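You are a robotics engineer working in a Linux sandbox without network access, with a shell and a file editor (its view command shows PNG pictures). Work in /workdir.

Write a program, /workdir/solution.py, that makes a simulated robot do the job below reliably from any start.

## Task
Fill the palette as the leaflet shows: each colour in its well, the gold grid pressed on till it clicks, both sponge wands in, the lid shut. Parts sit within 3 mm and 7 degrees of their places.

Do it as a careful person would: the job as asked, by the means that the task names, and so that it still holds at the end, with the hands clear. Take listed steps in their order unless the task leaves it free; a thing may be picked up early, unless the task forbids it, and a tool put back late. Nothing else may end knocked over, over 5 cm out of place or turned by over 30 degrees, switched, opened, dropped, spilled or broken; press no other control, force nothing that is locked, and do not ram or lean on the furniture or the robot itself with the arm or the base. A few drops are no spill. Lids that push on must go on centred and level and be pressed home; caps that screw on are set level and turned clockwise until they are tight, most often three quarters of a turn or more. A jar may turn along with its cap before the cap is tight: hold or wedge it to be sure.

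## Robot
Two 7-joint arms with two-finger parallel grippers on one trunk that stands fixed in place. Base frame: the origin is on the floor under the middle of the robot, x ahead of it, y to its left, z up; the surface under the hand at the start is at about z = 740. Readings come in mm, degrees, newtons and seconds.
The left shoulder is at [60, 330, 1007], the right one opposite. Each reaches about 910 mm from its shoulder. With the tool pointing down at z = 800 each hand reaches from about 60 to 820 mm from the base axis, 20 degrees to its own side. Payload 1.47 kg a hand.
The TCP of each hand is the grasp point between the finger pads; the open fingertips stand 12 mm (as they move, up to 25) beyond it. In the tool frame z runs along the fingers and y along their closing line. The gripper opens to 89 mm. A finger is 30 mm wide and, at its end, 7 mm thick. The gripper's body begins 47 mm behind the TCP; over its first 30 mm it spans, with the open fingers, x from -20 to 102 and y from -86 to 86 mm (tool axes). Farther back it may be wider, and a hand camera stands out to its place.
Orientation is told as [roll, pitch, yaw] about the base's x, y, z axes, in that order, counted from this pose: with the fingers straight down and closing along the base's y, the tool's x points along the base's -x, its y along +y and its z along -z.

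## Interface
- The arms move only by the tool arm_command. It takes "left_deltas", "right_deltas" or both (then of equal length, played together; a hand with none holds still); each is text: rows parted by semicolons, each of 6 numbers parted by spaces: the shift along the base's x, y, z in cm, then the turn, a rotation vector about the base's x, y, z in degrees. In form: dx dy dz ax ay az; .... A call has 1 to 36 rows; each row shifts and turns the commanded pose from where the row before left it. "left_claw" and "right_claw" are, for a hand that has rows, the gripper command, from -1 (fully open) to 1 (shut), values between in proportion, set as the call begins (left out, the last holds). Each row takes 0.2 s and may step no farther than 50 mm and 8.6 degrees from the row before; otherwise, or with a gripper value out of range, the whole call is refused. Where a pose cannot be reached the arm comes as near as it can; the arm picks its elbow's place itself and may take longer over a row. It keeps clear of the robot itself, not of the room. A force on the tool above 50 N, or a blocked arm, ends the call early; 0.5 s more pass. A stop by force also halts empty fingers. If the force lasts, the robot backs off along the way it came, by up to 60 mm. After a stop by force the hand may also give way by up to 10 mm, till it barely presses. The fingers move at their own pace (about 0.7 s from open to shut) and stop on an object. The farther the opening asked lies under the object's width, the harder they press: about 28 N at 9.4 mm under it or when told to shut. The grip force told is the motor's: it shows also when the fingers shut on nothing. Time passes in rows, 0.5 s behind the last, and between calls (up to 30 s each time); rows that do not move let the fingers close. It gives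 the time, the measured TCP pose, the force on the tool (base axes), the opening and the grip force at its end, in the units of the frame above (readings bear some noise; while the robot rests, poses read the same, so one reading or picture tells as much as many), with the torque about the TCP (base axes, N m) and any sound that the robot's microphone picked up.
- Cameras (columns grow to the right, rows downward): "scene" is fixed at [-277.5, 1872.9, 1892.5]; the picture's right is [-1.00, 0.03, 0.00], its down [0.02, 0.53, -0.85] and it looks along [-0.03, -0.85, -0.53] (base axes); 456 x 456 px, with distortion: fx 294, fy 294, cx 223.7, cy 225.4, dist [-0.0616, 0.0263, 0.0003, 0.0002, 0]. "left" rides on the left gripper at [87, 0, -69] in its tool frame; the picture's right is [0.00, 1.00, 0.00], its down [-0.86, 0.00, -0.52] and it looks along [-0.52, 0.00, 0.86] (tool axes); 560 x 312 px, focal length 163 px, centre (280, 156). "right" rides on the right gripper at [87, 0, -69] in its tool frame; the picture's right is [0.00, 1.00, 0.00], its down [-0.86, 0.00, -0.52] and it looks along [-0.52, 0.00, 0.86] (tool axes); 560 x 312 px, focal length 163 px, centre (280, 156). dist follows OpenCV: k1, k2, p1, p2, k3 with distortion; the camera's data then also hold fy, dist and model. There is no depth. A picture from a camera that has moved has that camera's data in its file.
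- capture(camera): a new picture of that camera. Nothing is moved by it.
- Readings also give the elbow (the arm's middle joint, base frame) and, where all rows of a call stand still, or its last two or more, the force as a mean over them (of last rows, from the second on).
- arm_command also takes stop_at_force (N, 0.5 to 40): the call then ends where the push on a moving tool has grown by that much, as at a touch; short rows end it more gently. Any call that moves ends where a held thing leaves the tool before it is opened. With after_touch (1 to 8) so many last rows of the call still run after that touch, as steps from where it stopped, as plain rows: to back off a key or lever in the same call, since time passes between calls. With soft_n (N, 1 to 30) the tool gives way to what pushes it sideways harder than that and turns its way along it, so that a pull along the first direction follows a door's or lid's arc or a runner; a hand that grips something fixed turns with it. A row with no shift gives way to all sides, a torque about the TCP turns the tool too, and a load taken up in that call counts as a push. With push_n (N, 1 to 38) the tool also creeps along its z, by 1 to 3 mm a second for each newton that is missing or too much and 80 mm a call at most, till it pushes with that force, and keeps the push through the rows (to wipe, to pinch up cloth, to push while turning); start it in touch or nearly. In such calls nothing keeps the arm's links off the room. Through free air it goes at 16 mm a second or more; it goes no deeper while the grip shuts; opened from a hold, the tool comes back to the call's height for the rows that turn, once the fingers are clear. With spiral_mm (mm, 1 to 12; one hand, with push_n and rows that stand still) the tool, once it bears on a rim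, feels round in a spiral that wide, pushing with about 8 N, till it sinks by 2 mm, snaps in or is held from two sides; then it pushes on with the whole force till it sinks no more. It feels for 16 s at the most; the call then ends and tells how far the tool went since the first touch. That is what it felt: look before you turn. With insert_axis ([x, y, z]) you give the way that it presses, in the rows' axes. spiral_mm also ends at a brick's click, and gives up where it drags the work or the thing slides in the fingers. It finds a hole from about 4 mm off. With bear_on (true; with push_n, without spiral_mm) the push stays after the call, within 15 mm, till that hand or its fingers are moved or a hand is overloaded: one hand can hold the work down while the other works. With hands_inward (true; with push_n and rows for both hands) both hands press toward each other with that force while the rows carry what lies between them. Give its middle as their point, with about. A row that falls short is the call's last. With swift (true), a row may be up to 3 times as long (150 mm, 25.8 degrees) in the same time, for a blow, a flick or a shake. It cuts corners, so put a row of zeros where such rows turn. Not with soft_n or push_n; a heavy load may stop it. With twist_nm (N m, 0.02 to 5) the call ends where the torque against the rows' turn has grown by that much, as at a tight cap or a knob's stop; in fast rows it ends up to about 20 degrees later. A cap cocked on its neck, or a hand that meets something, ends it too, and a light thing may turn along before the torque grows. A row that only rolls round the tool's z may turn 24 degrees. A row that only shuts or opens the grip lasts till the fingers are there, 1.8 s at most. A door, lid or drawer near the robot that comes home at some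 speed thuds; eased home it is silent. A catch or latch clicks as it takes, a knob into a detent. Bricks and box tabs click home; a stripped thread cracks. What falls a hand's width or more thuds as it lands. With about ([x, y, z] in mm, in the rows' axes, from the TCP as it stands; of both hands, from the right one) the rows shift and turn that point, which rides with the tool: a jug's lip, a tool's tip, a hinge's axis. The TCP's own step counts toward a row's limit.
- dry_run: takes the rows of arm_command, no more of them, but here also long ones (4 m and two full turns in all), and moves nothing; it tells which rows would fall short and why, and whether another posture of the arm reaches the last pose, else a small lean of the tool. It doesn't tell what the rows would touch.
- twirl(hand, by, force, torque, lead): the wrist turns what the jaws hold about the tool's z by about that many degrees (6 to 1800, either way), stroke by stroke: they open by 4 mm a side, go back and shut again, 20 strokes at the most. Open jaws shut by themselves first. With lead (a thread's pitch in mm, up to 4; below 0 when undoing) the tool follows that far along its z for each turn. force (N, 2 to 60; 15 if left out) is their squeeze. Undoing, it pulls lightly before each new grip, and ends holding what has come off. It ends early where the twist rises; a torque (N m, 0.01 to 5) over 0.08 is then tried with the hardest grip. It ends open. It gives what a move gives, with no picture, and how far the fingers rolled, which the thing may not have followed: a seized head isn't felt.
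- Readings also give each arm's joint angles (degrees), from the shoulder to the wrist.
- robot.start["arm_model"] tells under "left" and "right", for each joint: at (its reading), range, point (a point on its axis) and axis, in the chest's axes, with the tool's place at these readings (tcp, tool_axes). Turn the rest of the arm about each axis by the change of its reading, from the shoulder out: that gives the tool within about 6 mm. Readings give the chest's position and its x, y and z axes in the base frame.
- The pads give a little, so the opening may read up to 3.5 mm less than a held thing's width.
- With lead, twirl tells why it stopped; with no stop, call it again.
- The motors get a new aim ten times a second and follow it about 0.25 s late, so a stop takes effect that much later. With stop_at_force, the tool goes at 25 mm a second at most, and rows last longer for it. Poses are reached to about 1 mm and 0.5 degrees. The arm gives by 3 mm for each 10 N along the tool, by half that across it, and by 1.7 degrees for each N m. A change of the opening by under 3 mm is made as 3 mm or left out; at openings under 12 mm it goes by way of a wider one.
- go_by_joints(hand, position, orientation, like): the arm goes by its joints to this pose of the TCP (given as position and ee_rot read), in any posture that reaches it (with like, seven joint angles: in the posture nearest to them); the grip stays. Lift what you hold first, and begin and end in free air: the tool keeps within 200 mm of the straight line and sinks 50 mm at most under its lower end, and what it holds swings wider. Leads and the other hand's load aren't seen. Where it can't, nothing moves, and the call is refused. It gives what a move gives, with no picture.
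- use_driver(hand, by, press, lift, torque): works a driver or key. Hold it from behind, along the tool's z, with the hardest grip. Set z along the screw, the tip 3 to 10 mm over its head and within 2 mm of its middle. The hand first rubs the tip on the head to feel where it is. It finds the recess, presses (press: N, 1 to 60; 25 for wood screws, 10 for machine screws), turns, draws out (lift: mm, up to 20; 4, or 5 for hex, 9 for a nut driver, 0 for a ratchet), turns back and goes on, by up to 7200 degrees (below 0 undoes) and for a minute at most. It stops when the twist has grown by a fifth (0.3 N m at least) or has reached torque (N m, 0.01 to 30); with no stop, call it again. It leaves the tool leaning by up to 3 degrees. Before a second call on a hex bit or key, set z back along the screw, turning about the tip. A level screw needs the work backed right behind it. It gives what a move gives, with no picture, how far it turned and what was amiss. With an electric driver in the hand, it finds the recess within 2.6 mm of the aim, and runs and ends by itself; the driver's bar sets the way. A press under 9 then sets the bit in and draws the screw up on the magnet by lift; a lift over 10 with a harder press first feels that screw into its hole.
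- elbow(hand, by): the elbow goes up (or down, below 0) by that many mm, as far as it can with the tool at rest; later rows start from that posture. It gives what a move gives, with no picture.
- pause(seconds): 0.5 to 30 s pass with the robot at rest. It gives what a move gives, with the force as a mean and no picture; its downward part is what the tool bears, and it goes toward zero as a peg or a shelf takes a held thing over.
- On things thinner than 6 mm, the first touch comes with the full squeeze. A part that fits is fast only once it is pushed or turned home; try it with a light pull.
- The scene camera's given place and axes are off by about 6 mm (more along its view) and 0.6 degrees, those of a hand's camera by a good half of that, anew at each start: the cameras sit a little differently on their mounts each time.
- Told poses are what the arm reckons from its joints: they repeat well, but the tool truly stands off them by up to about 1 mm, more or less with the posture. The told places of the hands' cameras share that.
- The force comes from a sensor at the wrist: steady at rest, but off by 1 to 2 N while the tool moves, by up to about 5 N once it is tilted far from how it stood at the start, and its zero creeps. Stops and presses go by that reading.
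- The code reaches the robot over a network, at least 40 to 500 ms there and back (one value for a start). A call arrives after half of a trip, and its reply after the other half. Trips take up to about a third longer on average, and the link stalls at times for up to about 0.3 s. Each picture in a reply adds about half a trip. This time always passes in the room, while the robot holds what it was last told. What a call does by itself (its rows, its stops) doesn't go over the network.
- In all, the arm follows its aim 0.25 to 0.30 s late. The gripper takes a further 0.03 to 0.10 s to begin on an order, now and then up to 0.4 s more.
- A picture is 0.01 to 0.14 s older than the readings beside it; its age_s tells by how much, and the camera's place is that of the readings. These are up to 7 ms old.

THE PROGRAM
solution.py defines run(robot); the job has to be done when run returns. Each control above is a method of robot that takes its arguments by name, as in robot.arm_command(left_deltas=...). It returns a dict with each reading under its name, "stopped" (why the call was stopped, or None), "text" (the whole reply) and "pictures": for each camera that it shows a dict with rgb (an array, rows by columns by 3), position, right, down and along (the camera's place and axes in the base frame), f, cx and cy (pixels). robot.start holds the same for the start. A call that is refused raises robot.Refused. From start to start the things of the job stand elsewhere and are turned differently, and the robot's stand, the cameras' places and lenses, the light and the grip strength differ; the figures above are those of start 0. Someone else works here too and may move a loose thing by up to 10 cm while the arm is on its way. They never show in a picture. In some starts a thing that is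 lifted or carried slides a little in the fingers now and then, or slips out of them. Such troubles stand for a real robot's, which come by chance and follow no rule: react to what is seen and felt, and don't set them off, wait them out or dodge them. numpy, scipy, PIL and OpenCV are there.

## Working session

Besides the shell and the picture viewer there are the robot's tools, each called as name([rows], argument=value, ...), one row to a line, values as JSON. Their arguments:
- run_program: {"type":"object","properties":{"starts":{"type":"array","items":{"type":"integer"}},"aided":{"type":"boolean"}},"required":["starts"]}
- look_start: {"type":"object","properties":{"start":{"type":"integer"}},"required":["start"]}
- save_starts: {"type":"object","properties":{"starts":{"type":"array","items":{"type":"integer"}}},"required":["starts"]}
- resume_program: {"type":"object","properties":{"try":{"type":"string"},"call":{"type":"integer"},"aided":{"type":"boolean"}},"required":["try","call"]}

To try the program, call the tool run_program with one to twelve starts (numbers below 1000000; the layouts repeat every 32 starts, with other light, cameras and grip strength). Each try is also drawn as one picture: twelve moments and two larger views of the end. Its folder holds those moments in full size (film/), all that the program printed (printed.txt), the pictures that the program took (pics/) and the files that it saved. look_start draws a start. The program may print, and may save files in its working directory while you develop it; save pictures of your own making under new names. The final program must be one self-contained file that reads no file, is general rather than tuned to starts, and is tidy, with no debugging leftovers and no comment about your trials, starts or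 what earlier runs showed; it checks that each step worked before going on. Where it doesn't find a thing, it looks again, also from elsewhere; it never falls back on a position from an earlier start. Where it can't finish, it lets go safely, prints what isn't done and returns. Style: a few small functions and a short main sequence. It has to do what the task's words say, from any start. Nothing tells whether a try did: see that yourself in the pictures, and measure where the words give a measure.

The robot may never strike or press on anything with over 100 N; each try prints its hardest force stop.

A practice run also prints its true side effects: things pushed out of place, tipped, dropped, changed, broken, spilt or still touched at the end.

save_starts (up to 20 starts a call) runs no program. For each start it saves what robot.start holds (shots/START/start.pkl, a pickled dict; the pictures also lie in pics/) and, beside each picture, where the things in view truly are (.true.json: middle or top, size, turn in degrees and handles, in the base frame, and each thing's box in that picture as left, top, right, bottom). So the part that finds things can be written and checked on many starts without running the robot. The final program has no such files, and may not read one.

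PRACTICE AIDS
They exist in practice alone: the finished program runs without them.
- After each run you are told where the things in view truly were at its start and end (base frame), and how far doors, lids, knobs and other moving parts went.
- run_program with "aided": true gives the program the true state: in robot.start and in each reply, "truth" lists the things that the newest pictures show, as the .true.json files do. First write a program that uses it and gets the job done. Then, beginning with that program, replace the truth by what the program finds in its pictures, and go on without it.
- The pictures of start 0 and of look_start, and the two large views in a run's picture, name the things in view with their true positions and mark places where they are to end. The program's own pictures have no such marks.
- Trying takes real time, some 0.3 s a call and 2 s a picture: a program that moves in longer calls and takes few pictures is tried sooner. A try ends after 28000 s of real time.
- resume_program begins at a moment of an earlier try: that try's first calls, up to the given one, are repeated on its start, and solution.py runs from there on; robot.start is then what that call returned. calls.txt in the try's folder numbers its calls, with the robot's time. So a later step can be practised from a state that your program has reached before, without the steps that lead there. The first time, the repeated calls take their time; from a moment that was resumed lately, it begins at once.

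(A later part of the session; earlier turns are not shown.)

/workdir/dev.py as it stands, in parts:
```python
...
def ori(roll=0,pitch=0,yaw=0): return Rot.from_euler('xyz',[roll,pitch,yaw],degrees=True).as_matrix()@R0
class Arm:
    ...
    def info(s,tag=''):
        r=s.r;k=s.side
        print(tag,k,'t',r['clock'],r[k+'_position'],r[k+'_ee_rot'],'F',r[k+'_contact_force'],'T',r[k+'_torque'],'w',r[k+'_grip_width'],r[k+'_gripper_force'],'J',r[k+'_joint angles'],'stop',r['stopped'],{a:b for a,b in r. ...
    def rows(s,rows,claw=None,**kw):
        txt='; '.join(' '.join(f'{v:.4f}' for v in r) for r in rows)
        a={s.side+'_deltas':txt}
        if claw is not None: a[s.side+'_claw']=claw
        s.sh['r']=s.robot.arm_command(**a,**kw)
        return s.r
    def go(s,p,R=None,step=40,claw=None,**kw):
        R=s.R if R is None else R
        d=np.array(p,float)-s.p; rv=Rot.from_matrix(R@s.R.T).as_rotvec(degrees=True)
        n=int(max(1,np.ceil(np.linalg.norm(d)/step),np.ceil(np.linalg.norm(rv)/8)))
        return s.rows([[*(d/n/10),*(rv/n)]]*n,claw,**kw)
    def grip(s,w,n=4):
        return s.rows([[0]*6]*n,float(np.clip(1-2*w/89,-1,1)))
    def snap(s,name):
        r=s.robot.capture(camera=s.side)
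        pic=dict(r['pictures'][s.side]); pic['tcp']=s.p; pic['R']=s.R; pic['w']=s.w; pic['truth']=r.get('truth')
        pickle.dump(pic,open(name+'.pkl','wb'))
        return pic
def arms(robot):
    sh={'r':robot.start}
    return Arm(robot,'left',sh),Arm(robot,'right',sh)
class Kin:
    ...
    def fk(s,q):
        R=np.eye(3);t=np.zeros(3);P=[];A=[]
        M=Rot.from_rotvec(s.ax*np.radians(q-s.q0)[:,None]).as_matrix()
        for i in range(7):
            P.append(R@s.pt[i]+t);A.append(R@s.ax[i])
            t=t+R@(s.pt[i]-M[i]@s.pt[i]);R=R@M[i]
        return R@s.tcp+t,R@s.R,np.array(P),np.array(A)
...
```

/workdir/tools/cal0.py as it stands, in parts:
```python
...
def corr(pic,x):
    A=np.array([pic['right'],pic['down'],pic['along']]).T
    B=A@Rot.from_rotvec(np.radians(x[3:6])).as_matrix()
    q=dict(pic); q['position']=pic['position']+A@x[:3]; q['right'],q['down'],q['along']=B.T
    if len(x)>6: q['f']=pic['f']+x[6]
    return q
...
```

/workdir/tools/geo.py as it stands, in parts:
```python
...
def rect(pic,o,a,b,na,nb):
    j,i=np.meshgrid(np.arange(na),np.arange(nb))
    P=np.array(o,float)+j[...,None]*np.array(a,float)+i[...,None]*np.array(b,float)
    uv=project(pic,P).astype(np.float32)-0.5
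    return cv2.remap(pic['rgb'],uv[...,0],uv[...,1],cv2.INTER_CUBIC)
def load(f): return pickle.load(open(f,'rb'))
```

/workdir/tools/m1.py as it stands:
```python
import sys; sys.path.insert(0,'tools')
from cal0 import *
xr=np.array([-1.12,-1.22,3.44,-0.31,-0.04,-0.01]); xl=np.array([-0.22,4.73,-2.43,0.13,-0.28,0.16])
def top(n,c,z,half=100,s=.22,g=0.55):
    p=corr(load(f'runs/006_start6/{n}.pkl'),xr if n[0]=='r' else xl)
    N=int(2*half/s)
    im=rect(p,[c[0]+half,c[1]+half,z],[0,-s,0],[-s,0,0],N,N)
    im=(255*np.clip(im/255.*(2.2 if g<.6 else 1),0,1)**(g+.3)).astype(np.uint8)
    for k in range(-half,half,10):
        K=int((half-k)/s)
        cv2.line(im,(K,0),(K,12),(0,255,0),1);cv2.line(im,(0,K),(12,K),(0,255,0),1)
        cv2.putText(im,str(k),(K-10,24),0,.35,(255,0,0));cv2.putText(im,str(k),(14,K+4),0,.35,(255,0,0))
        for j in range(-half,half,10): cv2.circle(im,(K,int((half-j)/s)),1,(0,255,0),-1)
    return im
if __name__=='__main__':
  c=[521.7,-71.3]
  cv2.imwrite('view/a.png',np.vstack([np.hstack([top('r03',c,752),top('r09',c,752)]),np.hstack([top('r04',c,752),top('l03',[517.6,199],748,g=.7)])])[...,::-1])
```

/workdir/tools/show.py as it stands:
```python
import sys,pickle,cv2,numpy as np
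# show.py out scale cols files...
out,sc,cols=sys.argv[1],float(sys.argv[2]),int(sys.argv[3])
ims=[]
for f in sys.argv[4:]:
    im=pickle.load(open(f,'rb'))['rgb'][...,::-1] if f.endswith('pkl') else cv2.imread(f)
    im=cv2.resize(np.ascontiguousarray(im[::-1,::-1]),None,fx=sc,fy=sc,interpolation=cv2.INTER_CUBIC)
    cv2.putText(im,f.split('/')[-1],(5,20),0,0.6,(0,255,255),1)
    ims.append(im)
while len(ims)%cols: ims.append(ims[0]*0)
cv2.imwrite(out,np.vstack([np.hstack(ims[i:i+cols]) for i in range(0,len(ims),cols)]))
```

run_program(starts=[8], aided=true)

```text
start 8: the program ran to its end; ended at 38 s after 21 calls; force stops 0; side effects: none; picture: runs/007_start8/film.png
truly, at the start (base frame, mm): cream colour pan middle [418.0, 121.0, 744.0], turned -169.0 degrees; yellow colour pan middle [335.0, -174.0, 744.0], turned -32.0 degrees; orange colour pan middle [501.0, -217.0, 744.0], turned -171.0 degrees; pink colour pan middle [399.0, 35.0, 744.0], turned -47.0 degrees; red colour pan middle [449.0, -266.0, 744.0], turned -6.0 degrees; brown colour pan middle [675.0, -77.0, 744.0], turned 146.0 degrees; green colour pan middle [555.0, -283.0, 744.0], turned 42.0 degrees; blue colour pan middle [340.0, 23.0, 744.0], turned 102.0 degrees; purple colour pan middle [360.0, 242.0, 744.0], turned 32.0 degrees; sponge wand middle [656.0, -263.0, 755.0], turned -175.0 degrees; sponge wand middle [700.0, -260.0, 755.0], turned -175.0 degrees; gold grid middle [611.0, 150.0, 744.0], turned -54.0 degrees; palette lid middle [631.0, -70.0, 839.0], turned to 112.0 degrees (shut 0.0, open 112.0); palette case middle [522.0, -70.0, 754.0], turned -90.0 degrees; serum bottle middle [476.0, 300.0, 778.0], turned -84.0 degrees; cream jar middle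 [411.0, 300.0, 760.0], turned -84.0 degrees
truly, at the end (base frame, mm): cream colour pan middle [418.0, 121.0, 744.0], turned -169.0 degrees; yellow colour pan middle [335.0, -174.0, 744.0], turned -32.0 degrees; orange colour pan middle [501.0, -217.0, 744.0], turned -171.0 degrees; pink colour pan middle [399.0, 35.0, 744.0], turned -47.0 degrees; red colour pan middle [449.0, -266.0, 744.0], turned -6.0 degrees; brown colour pan middle [675.0, -77.0, 744.0], turned 146.0 degrees; green colour pan middle [555.0, -283.0, 744.0], turned 42.0 degrees; blue colour pan middle [340.0, 23.0, 744.0], turned 102.0 degrees; purple colour pan middle [360.0, 242.0, 744.0], turned 32.0 degrees; sponge wand middle [656.0, -263.0, 755.0], turned -175.0 degrees; sponge wand middle [700.0, -260.0, 755.0], turned -175.0 degrees; gold grid middle [611.0, 150.0, 744.0], turned -54.0 degrees; palette lid middle [631.0, -70.0, 839.0], turned to 112.0 degrees (shut 0.0, open 112.0); palette case middle [522.0, -69.0, 754.0], turned -90.0 degrees; balm stick middle [346.0, 300.0, 771.0], turned -84.0 degrees; cream jar middle [411.0, 300.0, 760.0], turned -84.0 degrees
truly, parts that move: palette lid turns from 0 (shut) to 112 (open) degrees: 112 at the start, 112 to 112 on the way, 112 at the end
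 [0.0, -0.02, -0.01] w 88.8 0.1 J [-142.7, 43.8, 153.0, 138.9, -18.6, 81.7, -150.1] stop None {}
like [-127.9   30.4  148.8  130.4  -15.6   76.8 -141.8] 0.0002446998840723808
 right t 9.8 [390.8, -215.1, 947.4] [-20.6, 1.4, -91.2] F [0.8, -0.3, 0.0] T [0.04, 0.12, -0.01] w 88.8 0.1 J [-105.8, 10.9, 123.4, 125.1, -0.7, 79.9, -69.2] stop stopped (right hand): the arm was blocked (forearm on something outside); the commanded pose is now the measured one {}
 right t 13.8 [390.3, -216.3, 944.6] [-20.6, -0.2, -91.4] F [0.5, -0.1, 0.1] T [0.01, 0.07, 0.0] w 0.0 23.0 J [-103.3, 10.7, 121.4, 125.1, -1.9, 80.0, -67.8] stop stopped in row 1 (right hand): the arm was blocked (forearm on something outside); the commanded pose is now the measured one {}
 right t 16.9 [677.2, -69.4, 918.6] [-0.1, 0.2, 0.4] F [-0.2, 0.0, 0.5] T [-0.01, -0.01, 0.0] w 0.0 22.6 J [-137.9, -49.8, 143.6, 58.9, 27.4, 79.1, -169.5] stop None {}
a [112.0]
100 right t 19.7 [644.4, -70.8, 931.8] [0.0, 0.0, -0.3] F [-0.1, 0.0, 0.2] T [-0.02, 0.01, 0.0] w 0.0 22.6 J [-132.2, -41.0, 143.0, 71.9, 24.2, 74.8, -168.3] stop None {}
p100 [112.0]
92 right t 23.5 [622.6, -70.1, 936.2] [0.0, -0.5, -0.3] F [0.2, 0.0, 0.3] T [0.0, 0.02, 0.0] w 0.0 22.6 J [-127.7, -36.2, 141.2, 79.5, 22.7, 71.7, -167.7] stop None {}
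p92 [112.0]
85 right t 27.0 [605.4, -70.5, 937.6] [0.0, 0.1, 0.2] F [0.1, 0.3, 0.4] T [-0.03, 0.02, 0.0] w 0.0 22.5 J [-125.2, -33.2, 140.3, 84.0, 21.8, 70.8, -167.7] stop None {}
p85 [112.0]
75 right t 30.9 [578.5, -69.9, 936.9] [0.0, 0.1, 0.3] F [0.1, 0.1, 0.0] T [-0.02, 0.02, 0.01] w 0.0 22.7 J [-120.2, -28.2, 138.5, 91.7, 19.8, 67.7, -166.2] stop None {}
p75 [112.0]
z [112.0]
clock: 33.9
left_position: [350.2, 329.7, 1029.4]
left_ee_rot: [-0.1, -0.2, 10.1]
left_contact_force: [0.4, 0.0, 0.2]
left_torque: [0.0, 0.05, 0.0]
left_grip_width: 88.8
left_gripper_force: 0.0
left_joint angles: [-142.4, 43.7, 152.9, 138.9, -18.6, 81.7, -150.0]
left_elbow: [-59.0, 452.1, 1251.0]
right_position: [578.1, -70.9, 996.1]
right_ee_rot: [0.2, -0.2, -0.3]
right_contact_force: [0.1, -0.1, -0.3]
right_torque: [0.01, 0.01, 0.0]
right_grip_width: 0.0
right_gripper_force: 22.5
right_joint angles: [-121.1, -25.5, 138.4, 85.1, 17.3, 75.7, -163.9]
right_elbow: [173.1, -210.1, 1253.8]
right joints allow a turn about the tool's z of: [360.0, -10.0]
chest position: [0.1, -0.0, 1007.1]
chest axes: [[1.0, 0.0, -0.0001], [0.0, 1.0, 0.0001], [0.0001, -0.0001, 1.0]]
hardest press of base, trunk or arm so far: 65 N
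stops so far: 2
```

```bash
cd /workdir/runs/007_start8; head -5 printed.txt; cat calls.txt | head -8; ls film; python3 ../../tools/show.py ../../view/a.png 1.5 2 a.pkl p100.pkl p85.pkl z.pkl; python3 - <<'E'
import cv2,glob,numpy as np
fs=sorted(glob.glob('film/*'))[:6]
ims=[cv2.resize(cv2.imread(f)[40:300,20:280],None,fx=2.2,fy=2.2,interpolation=cv2.INTER_CUBIC) for f in fs]
cv2.imwrite('../../view/b.png',np.vstack([np.hstack(ims[:3]),np.hstack(ims[3:])]))
E
```

```text
like [-151.5   40.8  159.1  139.   -13.7   80.2 -155.4] 4.647657070798172e-05
 left t 4.2 [349.9, 330.6, 1029.7] [-0.1, -0.3, 10.1] F [-0.1, 0.0, 0.0] T [0.0, -0.02, -0.01] w 88.8 0.1 J [-142.7, 43.8, 153.0, 138.9, -18.6, 81.7, -150.1] stop None {}
like [-127.9   30.4  148.8  130.4  -15.6   76.8 -141.8] 0.0002446998840723808
 right t 9.8 [390.8, -215.1, 947.4] [-20.6, 1.4, -91.2] F [0.8, -0.3, 0.0] T [0.04, 0.12, -0.01] w 88.8 0.1 J [-105.8, 10.9, 123.4, 125.1, -0.7, 79.9, -69.2] stop stopped (right hand): the arm was blocked (forearm on something outside); the commanded pose is now the measured one {}
 right t 13.8 [390.3, -216.3, 944.6] [-20.6, -0.2, -91.4] F [0.5, -0.1, 0.1] T [0.01, 0.07, 0.0] w 0.0 23.0 J [-103.3, 10.7, 121.4, 125.1, -1.9, 80.0, -67.8] stop stopped in row 1 (right hand): the arm was blocked (forearm on something outside); the commanded pose is now the measured one {}
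1 4.2 s go_by_joints
2 9.8 s go_by_joints
3 11.9 s arm_command
4 13.8 s arm_command
5 16.9 s arm_command
6 17.1 s capture
7 19.7 s arm_command
8 21.3 s arm_command
00_0s.png
01_10s.png
02_10s.png
03_17s.png
04_17s.png
05_23s.png
06_23s.png
07_29s.png
08_29s.png
09_34s.png
10_34s.png
11_38s.png
```

View /workdir/view/a.png

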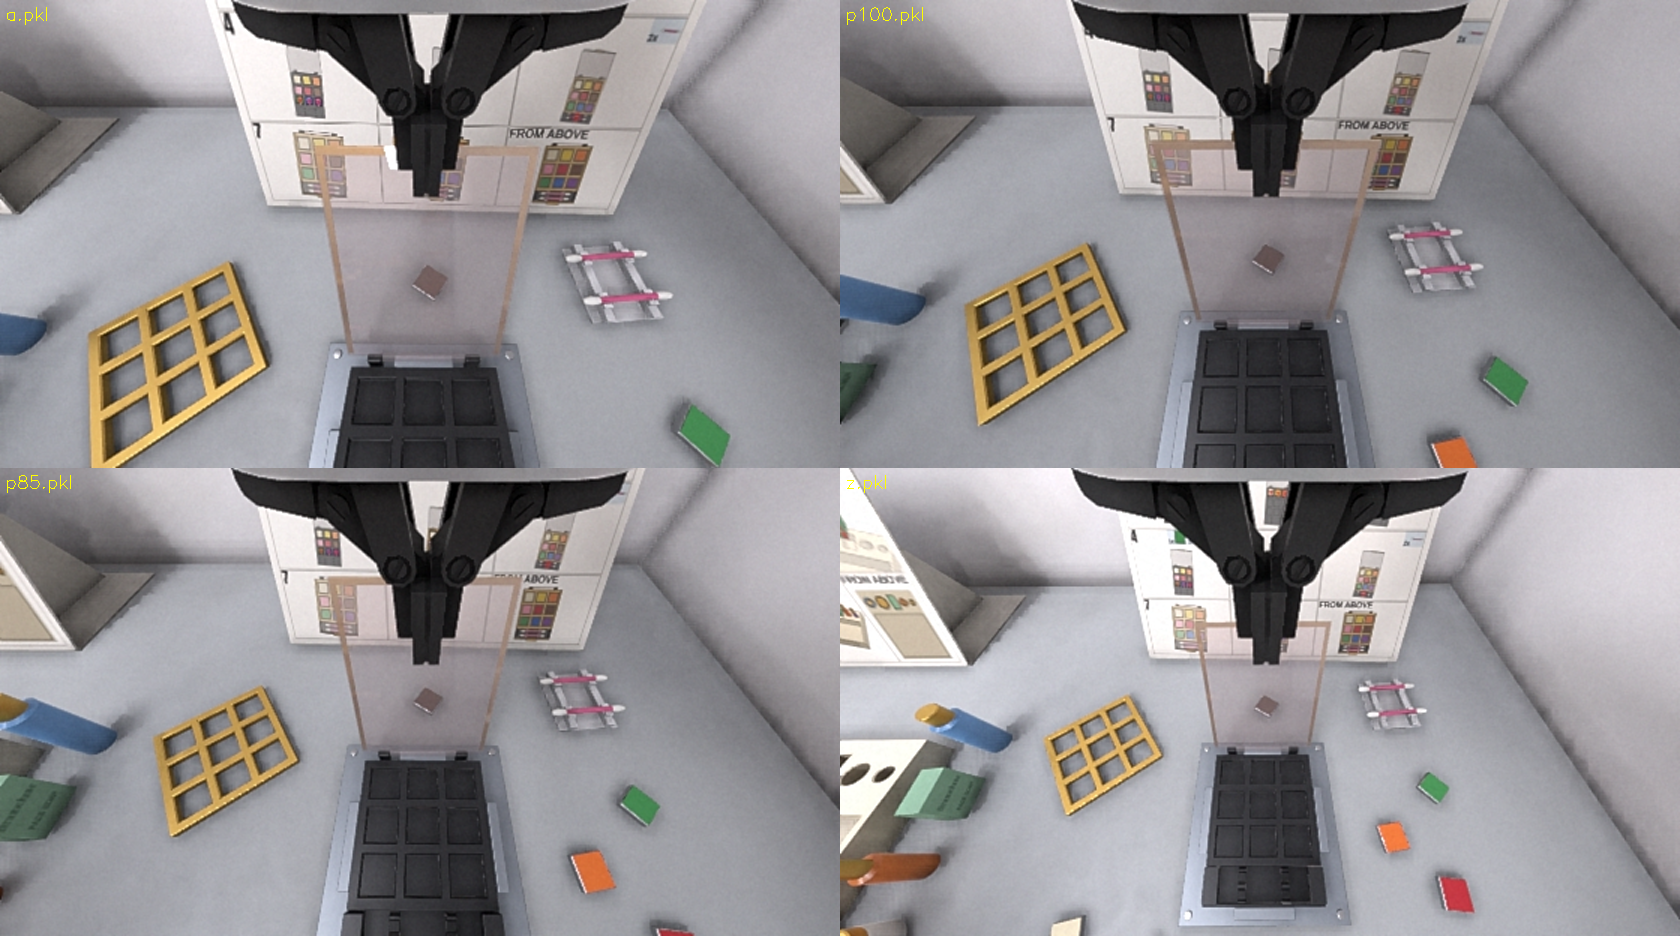

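View /workdir/view/b.png

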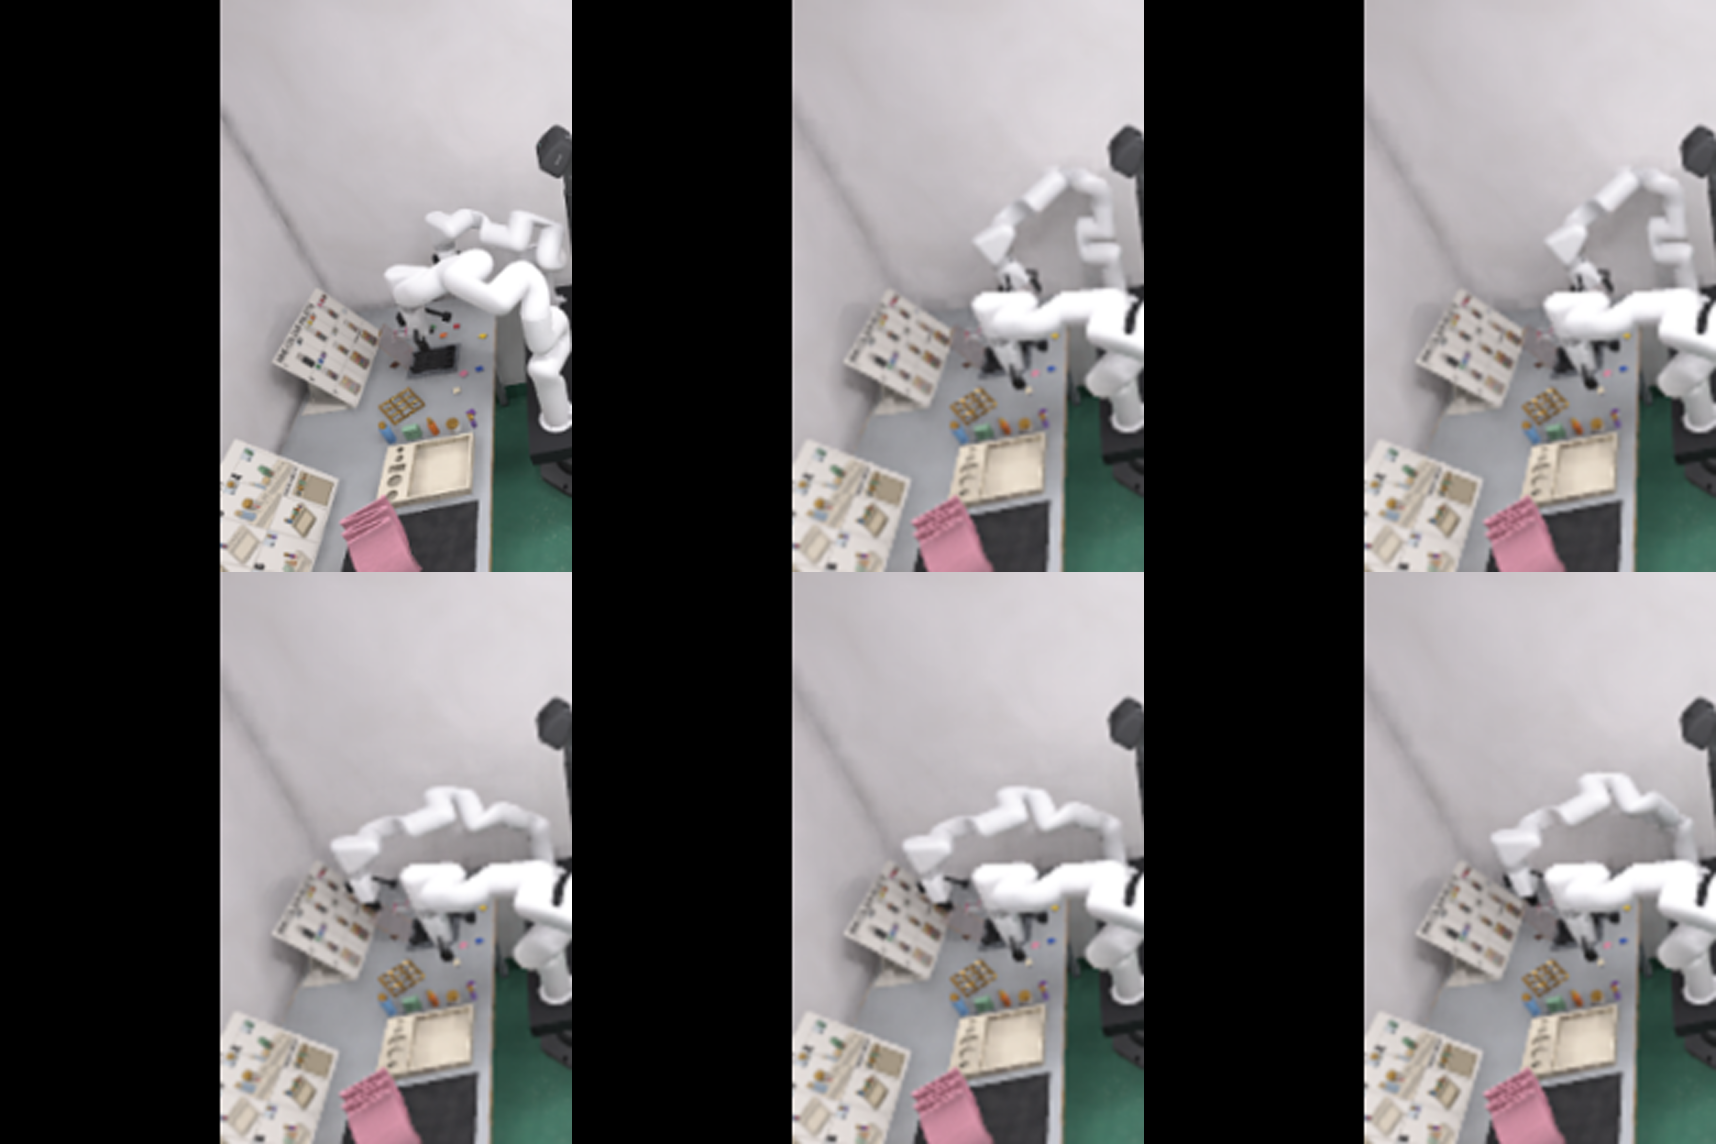

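```bash
cd /workdir; python3 - <<'E'
import sys; sys.path.insert(0,'tools')
from m1 import *
from dev import *
d=pickle.load(open('shots/8/start.pkl','rb'))
print(Kin(d,'right').fk(np.array([-105.8, 10.9, 123.4, 125.1, -0.7, 79.9, -69.2]))[2].round())
ims=[]
for n in('r20','r14'):
    p=corr(load(f'runs/006_start6/{n}.pkl'),xr)
    im=rect(p,[1100,450,740],[0,-1.25,0],[-1.25,0,0],880,760)
    for x in range(200,1100,50):
        for y in range(-650,450,50):
            cv2.circle(im,(int((450-y)/1.25),int((1100-x)/1.25)),1,(0,255,0),-1)
            if x==200 and y%100==0: cv2.putText(im,str(y),(int((450-y)/1.25)-15,750),0,.4,(255,0,0))
        cv2.putText(im,str(x),(0,int((1100-x)/1.25)+4),0,.4,(255,0,0))
    ims.append(im)
cv2.imwrite('view/a.png',np.hstack(ims)[...,::-1])
E
cat > solution.py <<'E'
import sys,time,os; sys.path.insert(0,'/workdir')
from dev import *
def run(robot):
    L,R=arms(robot)
    L.go([400,330,1030],ori(0,0,20)); L.info()
    R.go([420,-200,1030],ori()); R.info()
    R.sh['r']=robot.elbow(hand='right',by=200); R.info('up'); print(R.r['right_elbow'])
    R.rows([[0,0,0,0,0,22]]*15); R.info('roll'); print(R.r['right_elbow'])
    R.sh['r']=robot.elbow(hand='right',by=200); R.info('up'); print(R.r['right_elbow'])
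    r=robot.dry_run(right_deltas='20 10 -20 0 0 0; 20 0 0 0 0 0'); print(r)
    piv=np.array([601,-70,762.])
    def at(a,r,off=0):
        a=np.radians(a); return piv+r*np.array([-np.cos(a),0,np.sin(a)])+off*np.array([np.sin(a),0,np.cos(a)])
    def lid(n):
        p=R.snap(n); print(n,[t['now'] for t in p['truth'] if 'lid' in t['name']])
    R.grip(0)
    R.go([690,-70,1000],ori(0,0,0)); R.info()
    R.sh['r']=robot.elbow(hand='right',by=200); R.info('up'); print(R.r['right_elbow'])
    tip=np.array([0,0,25])
    R.go(at(112,150,30)+tip,ori()); R.info(); lid('a')
    for a in (100,92,85,75,60):
        R.go(at(a,150,17)+tip,ori(),step=4); R.info(str(a)); 
        R.rows([[0]*6]*4); lid(f'p{a}')
    R.go(R.p+[0,0,60],ori()); robot.pause(seconds=3); lid('z')
E
```

```text
[[  60. -330. 1007.]
 [  60. -330. 1007.]
 [  45. -383. 1295.]
 [  95. -368. 1300.]
 [ 410. -248. 1203.]
 [ 410. -248. 1203.]
 [ 443. -219. 1088.]]
```

run_program(starts=[8], aided=true)

```text
start 8: the program ran to its end; ended at 44 s after 29 calls; force stops 0; side effects: none; picture: runs/008_start8/film.png
truly, at the start (base frame, mm): cream colour pan middle [418.0, 121.0, 744.0], turned -169.0 degrees; yellow colour pan middle [335.0, -174.0, 744.0], turned -32.0 degrees; orange colour pan middle [501.0, -217.0, 744.0], turned -171.0 degrees; pink colour pan middle [399.0, 35.0, 744.0], turned -47.0 degrees; red colour pan middle [449.0, -266.0, 744.0], turned -6.0 degrees; brown colour pan middle [675.0, -77.0, 744.0], turned 146.0 degrees; green colour pan middle [555.0, -283.0, 744.0], turned 42.0 degrees; blue colour pan middle [340.0, 23.0, 744.0], turned 102.0 degrees; purple colour pan middle [360.0, 242.0, 744.0], turned 32.0 degrees; sponge wand middle [656.0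, -263.0, 755.0], turned -175.0 degrees; sponge wand middle [700.0, -260.0, 755.0], turned -175.0 degrees; gold grid middle [611.0, 150.0, 744.0], turned -54.0 degrees; palette lid middle [631.0, -70.0, 839.0], turned to 112.0 degrees (shut 0.0, open 112.0); palette case middle [522.0, -70.0, 754.0], turned -90.0 degrees; serum bottle middle [476.0, 300.0, 778.0], turned -84.0 degrees; cream jar middle [411.0, 300.0, 760.0], turned -84.0 degrees
truly, at the end (base frame, mm): cream colour pan middle [418.0, 121.0, 744.0], turned -169.0 degrees; yellow colour pan middle [335.0, -174.0, 744.0], turned -32.0 degrees; orange colour pan middle [501.0, -217.0, 744.0], turned -171.0 degrees; pink colour pan middle [399.0, 35.0, 744.0], turned -47.0 degrees; red colour pan middle [449.0, -266.0, 744.0], turned -6.0 degrees; brown colour pan middle [675.0, -77.0, 744.0], turned 146.0 degrees; green colour pan middle [555.0, -283.0, 744.0], turned 42.0 degrees; blue colour pan middle [340.0, 23.0, 744.0], turned 102.0 degrees; purple colour pan middle [360.0, 242.0, 744.0], turned 32.0 degrees; sponge wand middle [656.0, -263.0, 755.0], turned -175.0 degrees; sponge wand middle [700.0, -260.0, 755.0], turned -175.0 degrees; gold grid middle [611.0, 150.0, 744.0], turned -54.0 degrees; palette lid middle [518.0, -70.0, 762.0], turned to -0.0 degrees (shut 0.0, open 112.0); palette case middle [522.0, -70.0, 754.0], turned -90.0 degrees; balm stick middle [346.0, 300.0, 771.0], turned -84.0 degrees; serum bottle middle [476.0, 300.0, 778.0], turned -84.0 degrees
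truly, parts that move: palette lid turns from 0 (shut) to 112 (open) degrees: 112 at the start, -0 to 112 on the way, -0 at the end
28.0, 8.0], 'yaw': 32.0, 'tilt': 0, 'foot_top_z': [740.0, 748.0]}, {'name': 'sponge wand', 'centre': [656.0, -263.0, 755.0], 'size': [8.0, 8.0, 87.0], 'yaw': -175.0, 'tilt': 90, 'foot_top_z': [750.0, 760.0]}, {'name': 'sponge wand', 'centre': [700.0, -260.0, 755.0], 'size': [8.0, 8.0, 87.0], 'yaw': -175.0, 'tilt': 90, 'foot_top_z': [750.0, 760.0]}, {'name': 'gold grid', 'centre': [611.0, 150.0, 744.0], 'size': [122.0, 122.0, 8.0], 'yaw': -54.0, 'tilt': 0, 'foot_top_z': [740.0, 748.0]}, {'name': 'balm stick', 'centre': [346.0, 300.0, 771.0], 'size': [18.0, 18.0, 62.0], 'yaw': -84.0, 'tilt': 0, 'foot_top_z': [740.0, 802.0]}, {'name': 'serum bottle', 'centre': [476.0, 300.0, 778.0], 'size': [25.0, 25.0, 76.0], 'yaw': -84.0, 'tilt': 0, 'foot_top_z': [740.0, 816.0]}, {'name': 'cream jar', 'centre': [411.0, 300.0, 760.0], 'size': [42.0, 42.0, 40.0], 'yaw': -84.0, 'tilt': 0, 'foot_top_z': [740.0, 780.0]}, {'name': 'soap carton', 'centre': [546.0, 300.0, 765.0], 'size': [24.0, 48.0, 50.0], 'yaw': -84.0, 'tilt': 0, 'foot_top_z': [740.0, 790.0]}], 'pictures': {}}
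 right t 15.4 [687.7, -70.2, 1000.6] [-0.2, -0.2, -0.1] F [-0.2, -0.2, 0.7] T [0.02, -0.03, 0.0] w 0.0 22.7 J [19.6, 57.3, 12.9, 24.8, -11.2, 98.2, -155.0] stop None {}
up right t 16.4 [687.5, -70.9, 999.5] [-0.2, -0.1, -0.2] F [-0.1, 0.1, 0.3] T [-0.01, -0.01, 0.0] w 0.0 22.9 J [19.5, 57.3, 12.8, 25.0, -11.2, 98.2, -154.9] stop None {}
[314.9, -227.1, 1122.0]
 right t 17.7 [687.8, -68.8, 916.9] [0.1, -0.2, 0.3] F [-0.4, -0.1, 0.7] T [0.02, -0.06, 0.0] w 0.0 22.4 J [14.0, 48.9, 16.8, 54.9, -12.9, 77.6, -152.3] stop None {}
a [112.0]
100 right t 21.1 [643.0, -70.5, 930.2] [-0.1, 0.2, 0.1] F [-0.1, 0.0, 0.0] T [-0.01, -0.01, 0.0] w 0.0 22.9 J [11.6, 37.0, 18.4, 72.9, -11.5, 72.1, -149.9] stop None {}
p100 [98.5]
92 right t 24.9 [623.3, -69.5, 935.9] [-0.1, 0.2, 0.1] F [0.2, 0.1, 0.1] T [-0.01, 0.02, 0.0] w 0.0 22.7 J [11.0, 32.6, 19.2, 78.9, -10.8, 70.4, -149.1] stop None {}
p92 [91.8]
85 right t 28.4 [605.2, -70.1, 938.4] [0.0, 0.0, -0.4] F [0.1, 0.1, 0.1] T [-0.01, 0.02, 0.0] w 0.0 22.5 J [10.3, 28.7, 19.7, 84.6, -10.0, 68.5, -148.0] stop None {}
p85 [85.5]
75 right t 32.3 [578.4, -70.0, 936.0] [0.0, 0.0, 0.0] F [0.2, 0.1, 0.0] T [-0.02, 0.03, 0.0] w 0.0 23.0 J [9.6, 23.8, 20.7, 92.3, -9.1, 65.5, -147.6] stop None {}
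p75 [75.5]
60 right t 36.8 [540.2, -69.7, 925.1] [0.0, 0.0, 0.0] F [0.2, 0.0, 0.2] T [0.0, 0.03, 0.0] w 0.0 23.1 J [9.0, 17.7, 21.9, 102.9, -7.5, 60.9, -146.5] stop None {}
p60 [-0.0]
z [-0.0]
```

View /workdir/view/a.png

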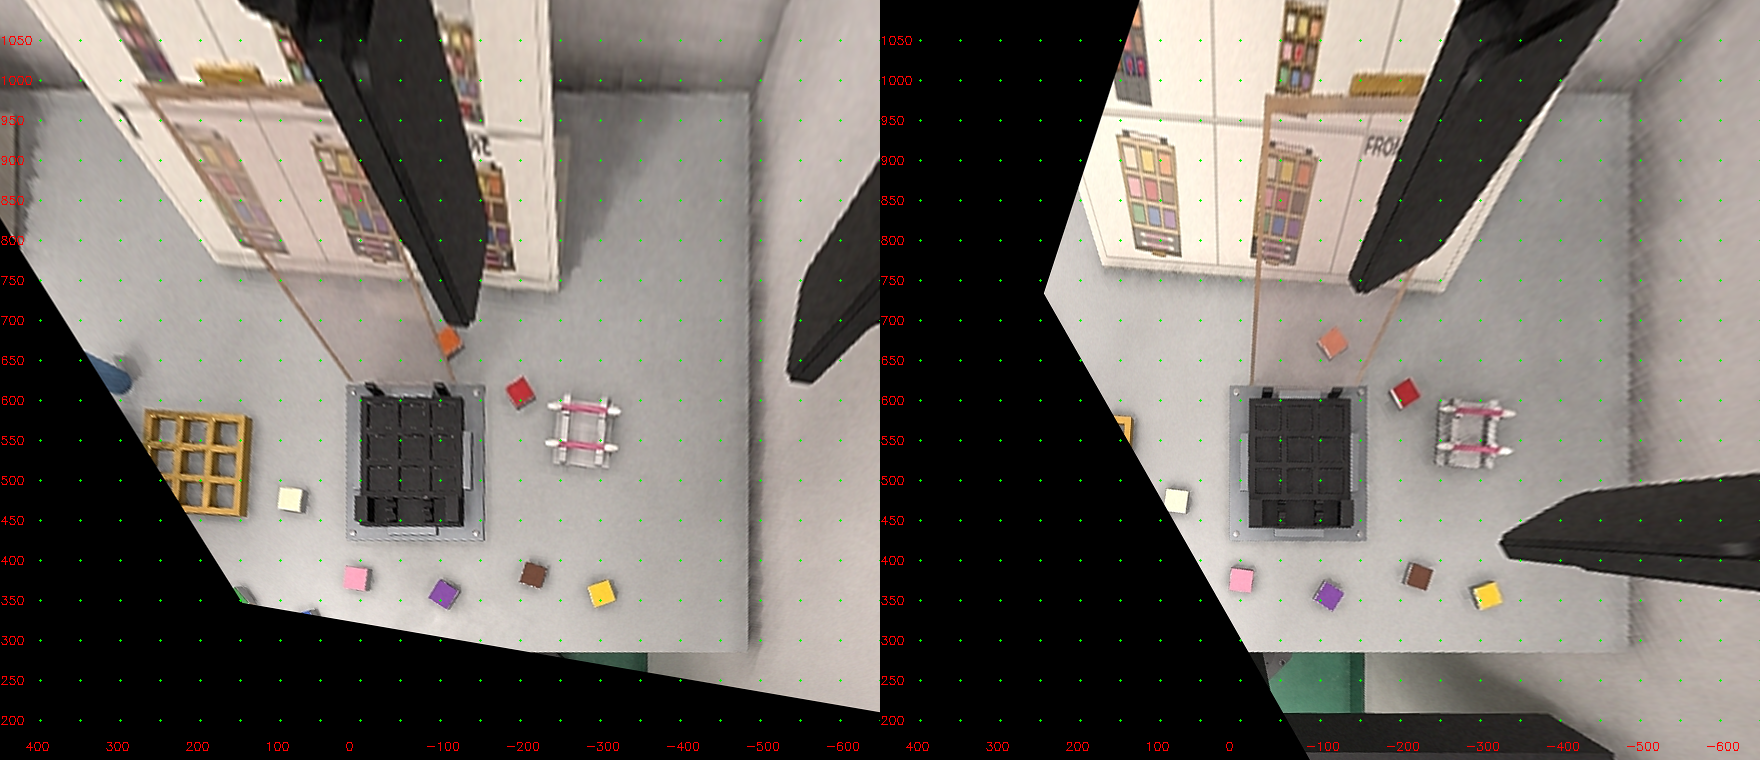

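```bash
cd /workdir; ls; cat dev.py; ls runs; cat solution.py
```

```text
__pycache__
dev.py
pics
runs
shots
solution.py
start0
tools
view
import numpy as np, cv2, pickle, os
from scipy.spatial.transform import Rotation as Rot
R0=np.diag([-1.,1,-1])
def ori(roll=0,pitch=0,yaw=0): return Rot.from_euler('xyz',[roll,pitch,yaw],degrees=True).as_matrix()@R0
class Arm:
    def __init__(s,robot,side,sh):
        s.robot=robot;s.side=side;s.sh=sh
    @property
    def r(s): return s.sh['r']
    @property
    def p(s): return np.array(s.r[s.side+'_position'],float)
    @property
    def R(s): return ori(*s.r[s.side+'_ee_rot'])
    @property
    def F(s): return np.array(s.r[s.side+'_contact_force'],float)
    @property
    def w(s): return s.r[s.side+'_grip_width']
    def info(s,tag=''):
        r=s.r;k=s.side
        print(tag,k,'t',r['clock'],r[k+'_position'],r[k+'_ee_rot'],'F',r[k+'_contact_force'],'T',r[k+'_torque'],'w',r[k+'_grip_width'],r[k+'_gripper_force'],'J',r[k+'_joint angles'],'stop',r['stopped'],{a:b for a,b in r.items() if 'sound' in a})
    def rows(s,rows,claw=None,**kw):
        txt='; '.join(' '.join(f'{v:.4f}' for v in r) for r in rows)
        a={s.side+'_deltas':txt}
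        if claw is not None: a[s.side+'_claw']=claw
        s.sh['r']=s.robot.arm_command(**a,**kw)
        return s.r
    def go(s,p,R=None,step=40,claw=None,**kw):
        R=s.R if R is None else R
        d=np.array(p,float)-s.p; rv=Rot.from_matrix(R@s.R.T).as_rotvec(degrees=True)
        n=int(max(1,np.ceil(np.linalg.norm(d)/step),np.ceil(np.linalg.norm(rv)/8)))
        return s.rows([[*(d/n/10),*(rv/n)]]*n,claw,**kw)
    def grip(s,w,n=4):
        return s.rows([[0]*6]*n,float(np.clip(1-2*w/89,-1,1)))
    def snap(s,name):
        r=s.robot.capture(camera=s.side)
        pic=dict(r['pictures'][s.side]); pic['tcp']=s.p; pic['R']=s.R; pic['w']=s.w; pic['truth']=r.get('truth')
        pickle.dump(pic,open(name+'.pkl','wb'))
        return pic
def arms(robot):
    sh={'r':robot.start}
    return Arm(robot,'left',sh),Arm(robot,'right',sh)
class Kin:
    def __init__(s,start,side):
        m=start['arm_model'][side]; C=np.array(start['chest axes']).T; c=np.array(start['chest position'])
        s.q0=np.array(m['at']); s.lim=np.array(m['range']); s.pt=np.array(m['point'])@C.T+c; s.ax=np.array(m['axis'])@C.T
        s.ax/=np.linalg.norm(s.ax,axis=1)[:,None]
        s.tcp=C@m['tcp']+c; s.R=C@np.array(m['tool_axes']).T; s.sign=1 if side=='left' else -1
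    def fk(s,q):
        R=np.eye(3);t=np.zeros(3);P=[];A=[]
        M=Rot.from_rotvec(s.ax*np.radians(q-s.q0)[:,None]).as_matrix()
        for i in range(7):
            P.append(R@s.pt[i]+t);A.append(R@s.ax[i])
            t=t+R@(s.pt[i]-M[i]@s.pt[i]);R=R@M[i]
        return R@s.tcp+t,R@s.R,np.array(P),np.array(A)
    def ik(s,p,R,out=90):
        p=np.array(p,float);d=p-200*R[:,2]-s.pt[0]; az=np.degrees(np.arctan2(d[1],d[0]))
        n=s.sign*np.array([-d[1],d[0],0])/np.hypot(d[0],d[1])
        yaw=np.degrees(np.arctan2(R[0,1]*-1,R[1,1]))
        q=np.array([-s.sign*az-35,35,40,110,-25,55,0.]); q[6]=(s.sign*(yaw-az)+20)%360-180
        for it in range(60):
            t,Q,P,A=s.fk(q)
            e=np.r_[p-t,200*Rot.from_matrix(R@Q.T).as_rotvec(),0.05*(out-(P[3]-P[0])@n)]
            J=np.vstack([np.cross(A,t-P).T,200*A.T,0.05*np.cross(A,P[3]-P)@n*(np.arange(7)<3)])
            dq=np.degrees(np.linalg.solve(J.T@J+4*np.eye(7),J.T@e))
            q=q+dq*min(1,20/np.abs(dq).max())
            if np.abs(dq).max()<.02:break
        q[6]=(q[6]+180)%360-180
        return q,np.linalg.norm(e[:6]),it
def rpy(R): return Rot.from_matrix(R@R0).as_euler('xyz',degrees=True).tolist()
def joints(A,p,R):
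    q,e,_=Kin(A.robot.start,A.side).ik(p,R)
    A.sh['r']=A.robot.go_by_joints(hand=A.side,position=[float(v) for v in p],orientation=rpy(R),like=q.round(2).tolist())
    print('like',q.round(1),e)
def thing(r,name): return [t for t in r.get('truth',[]) if t['name']==name]
002_start1
004_start0
005_start0
006_start6
007_start8
008_start8
import sys,time,os; sys.path.insert(0,'/workdir')
from dev import *
def run(robot):
    L,R=arms(robot)
    L.go([400,330,1030],ori(0,0,20)); L.info()
    R.go([420,-200,1030],ori()); R.info()
    R.sh['r']=robot.elbow(hand='right',by=200); R.info('up'); print(R.r['right_elbow'])
    R.rows([[0,0,0,0,0,22]]*15); R.info('roll'); print(R.r['right_elbow'])
    R.sh['r']=robot.elbow(hand='right',by=200); R.info('up'); print(R.r['right_elbow'])
    r=robot.dry_run(right_deltas='20 10 -20 0 0 0; 20 0 0 0 0 0'); print(r)
    piv=np.array([601,-70,762.])
    def at(a,r,off=0):
        a=np.radians(a); return piv+r*np.array([-np.cos(a),0,np.sin(a)])+off*np.array([np.sin(a),0,np.cos(a)])
    def lid(n):
        p=R.snap(n); print(n,[t['now'] for t in p['truth'] if 'lid' in t['name']])
    R.grip(0)
    R.go([690,-70,1000],ori(0,0,0)); R.info()
    R.sh['r']=robot.elbow(hand='right',by=200); R.info('up'); print(R.r['right_elbow'])
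    tip=np.array([0,0,25])
    R.go(at(112,150,30)+tip,ori()); R.info(); lid('a')
    for a in (100,92,85,75,60):
        R.go(at(a,150,17)+tip,ori(),step=4); R.info(str(a)); 
        R.rows([[0]*6]*4); lid(f'p{a}')
    R.go(R.p+[0,0,60],ori()); robot.pause(seconds=3); lid('z')
```

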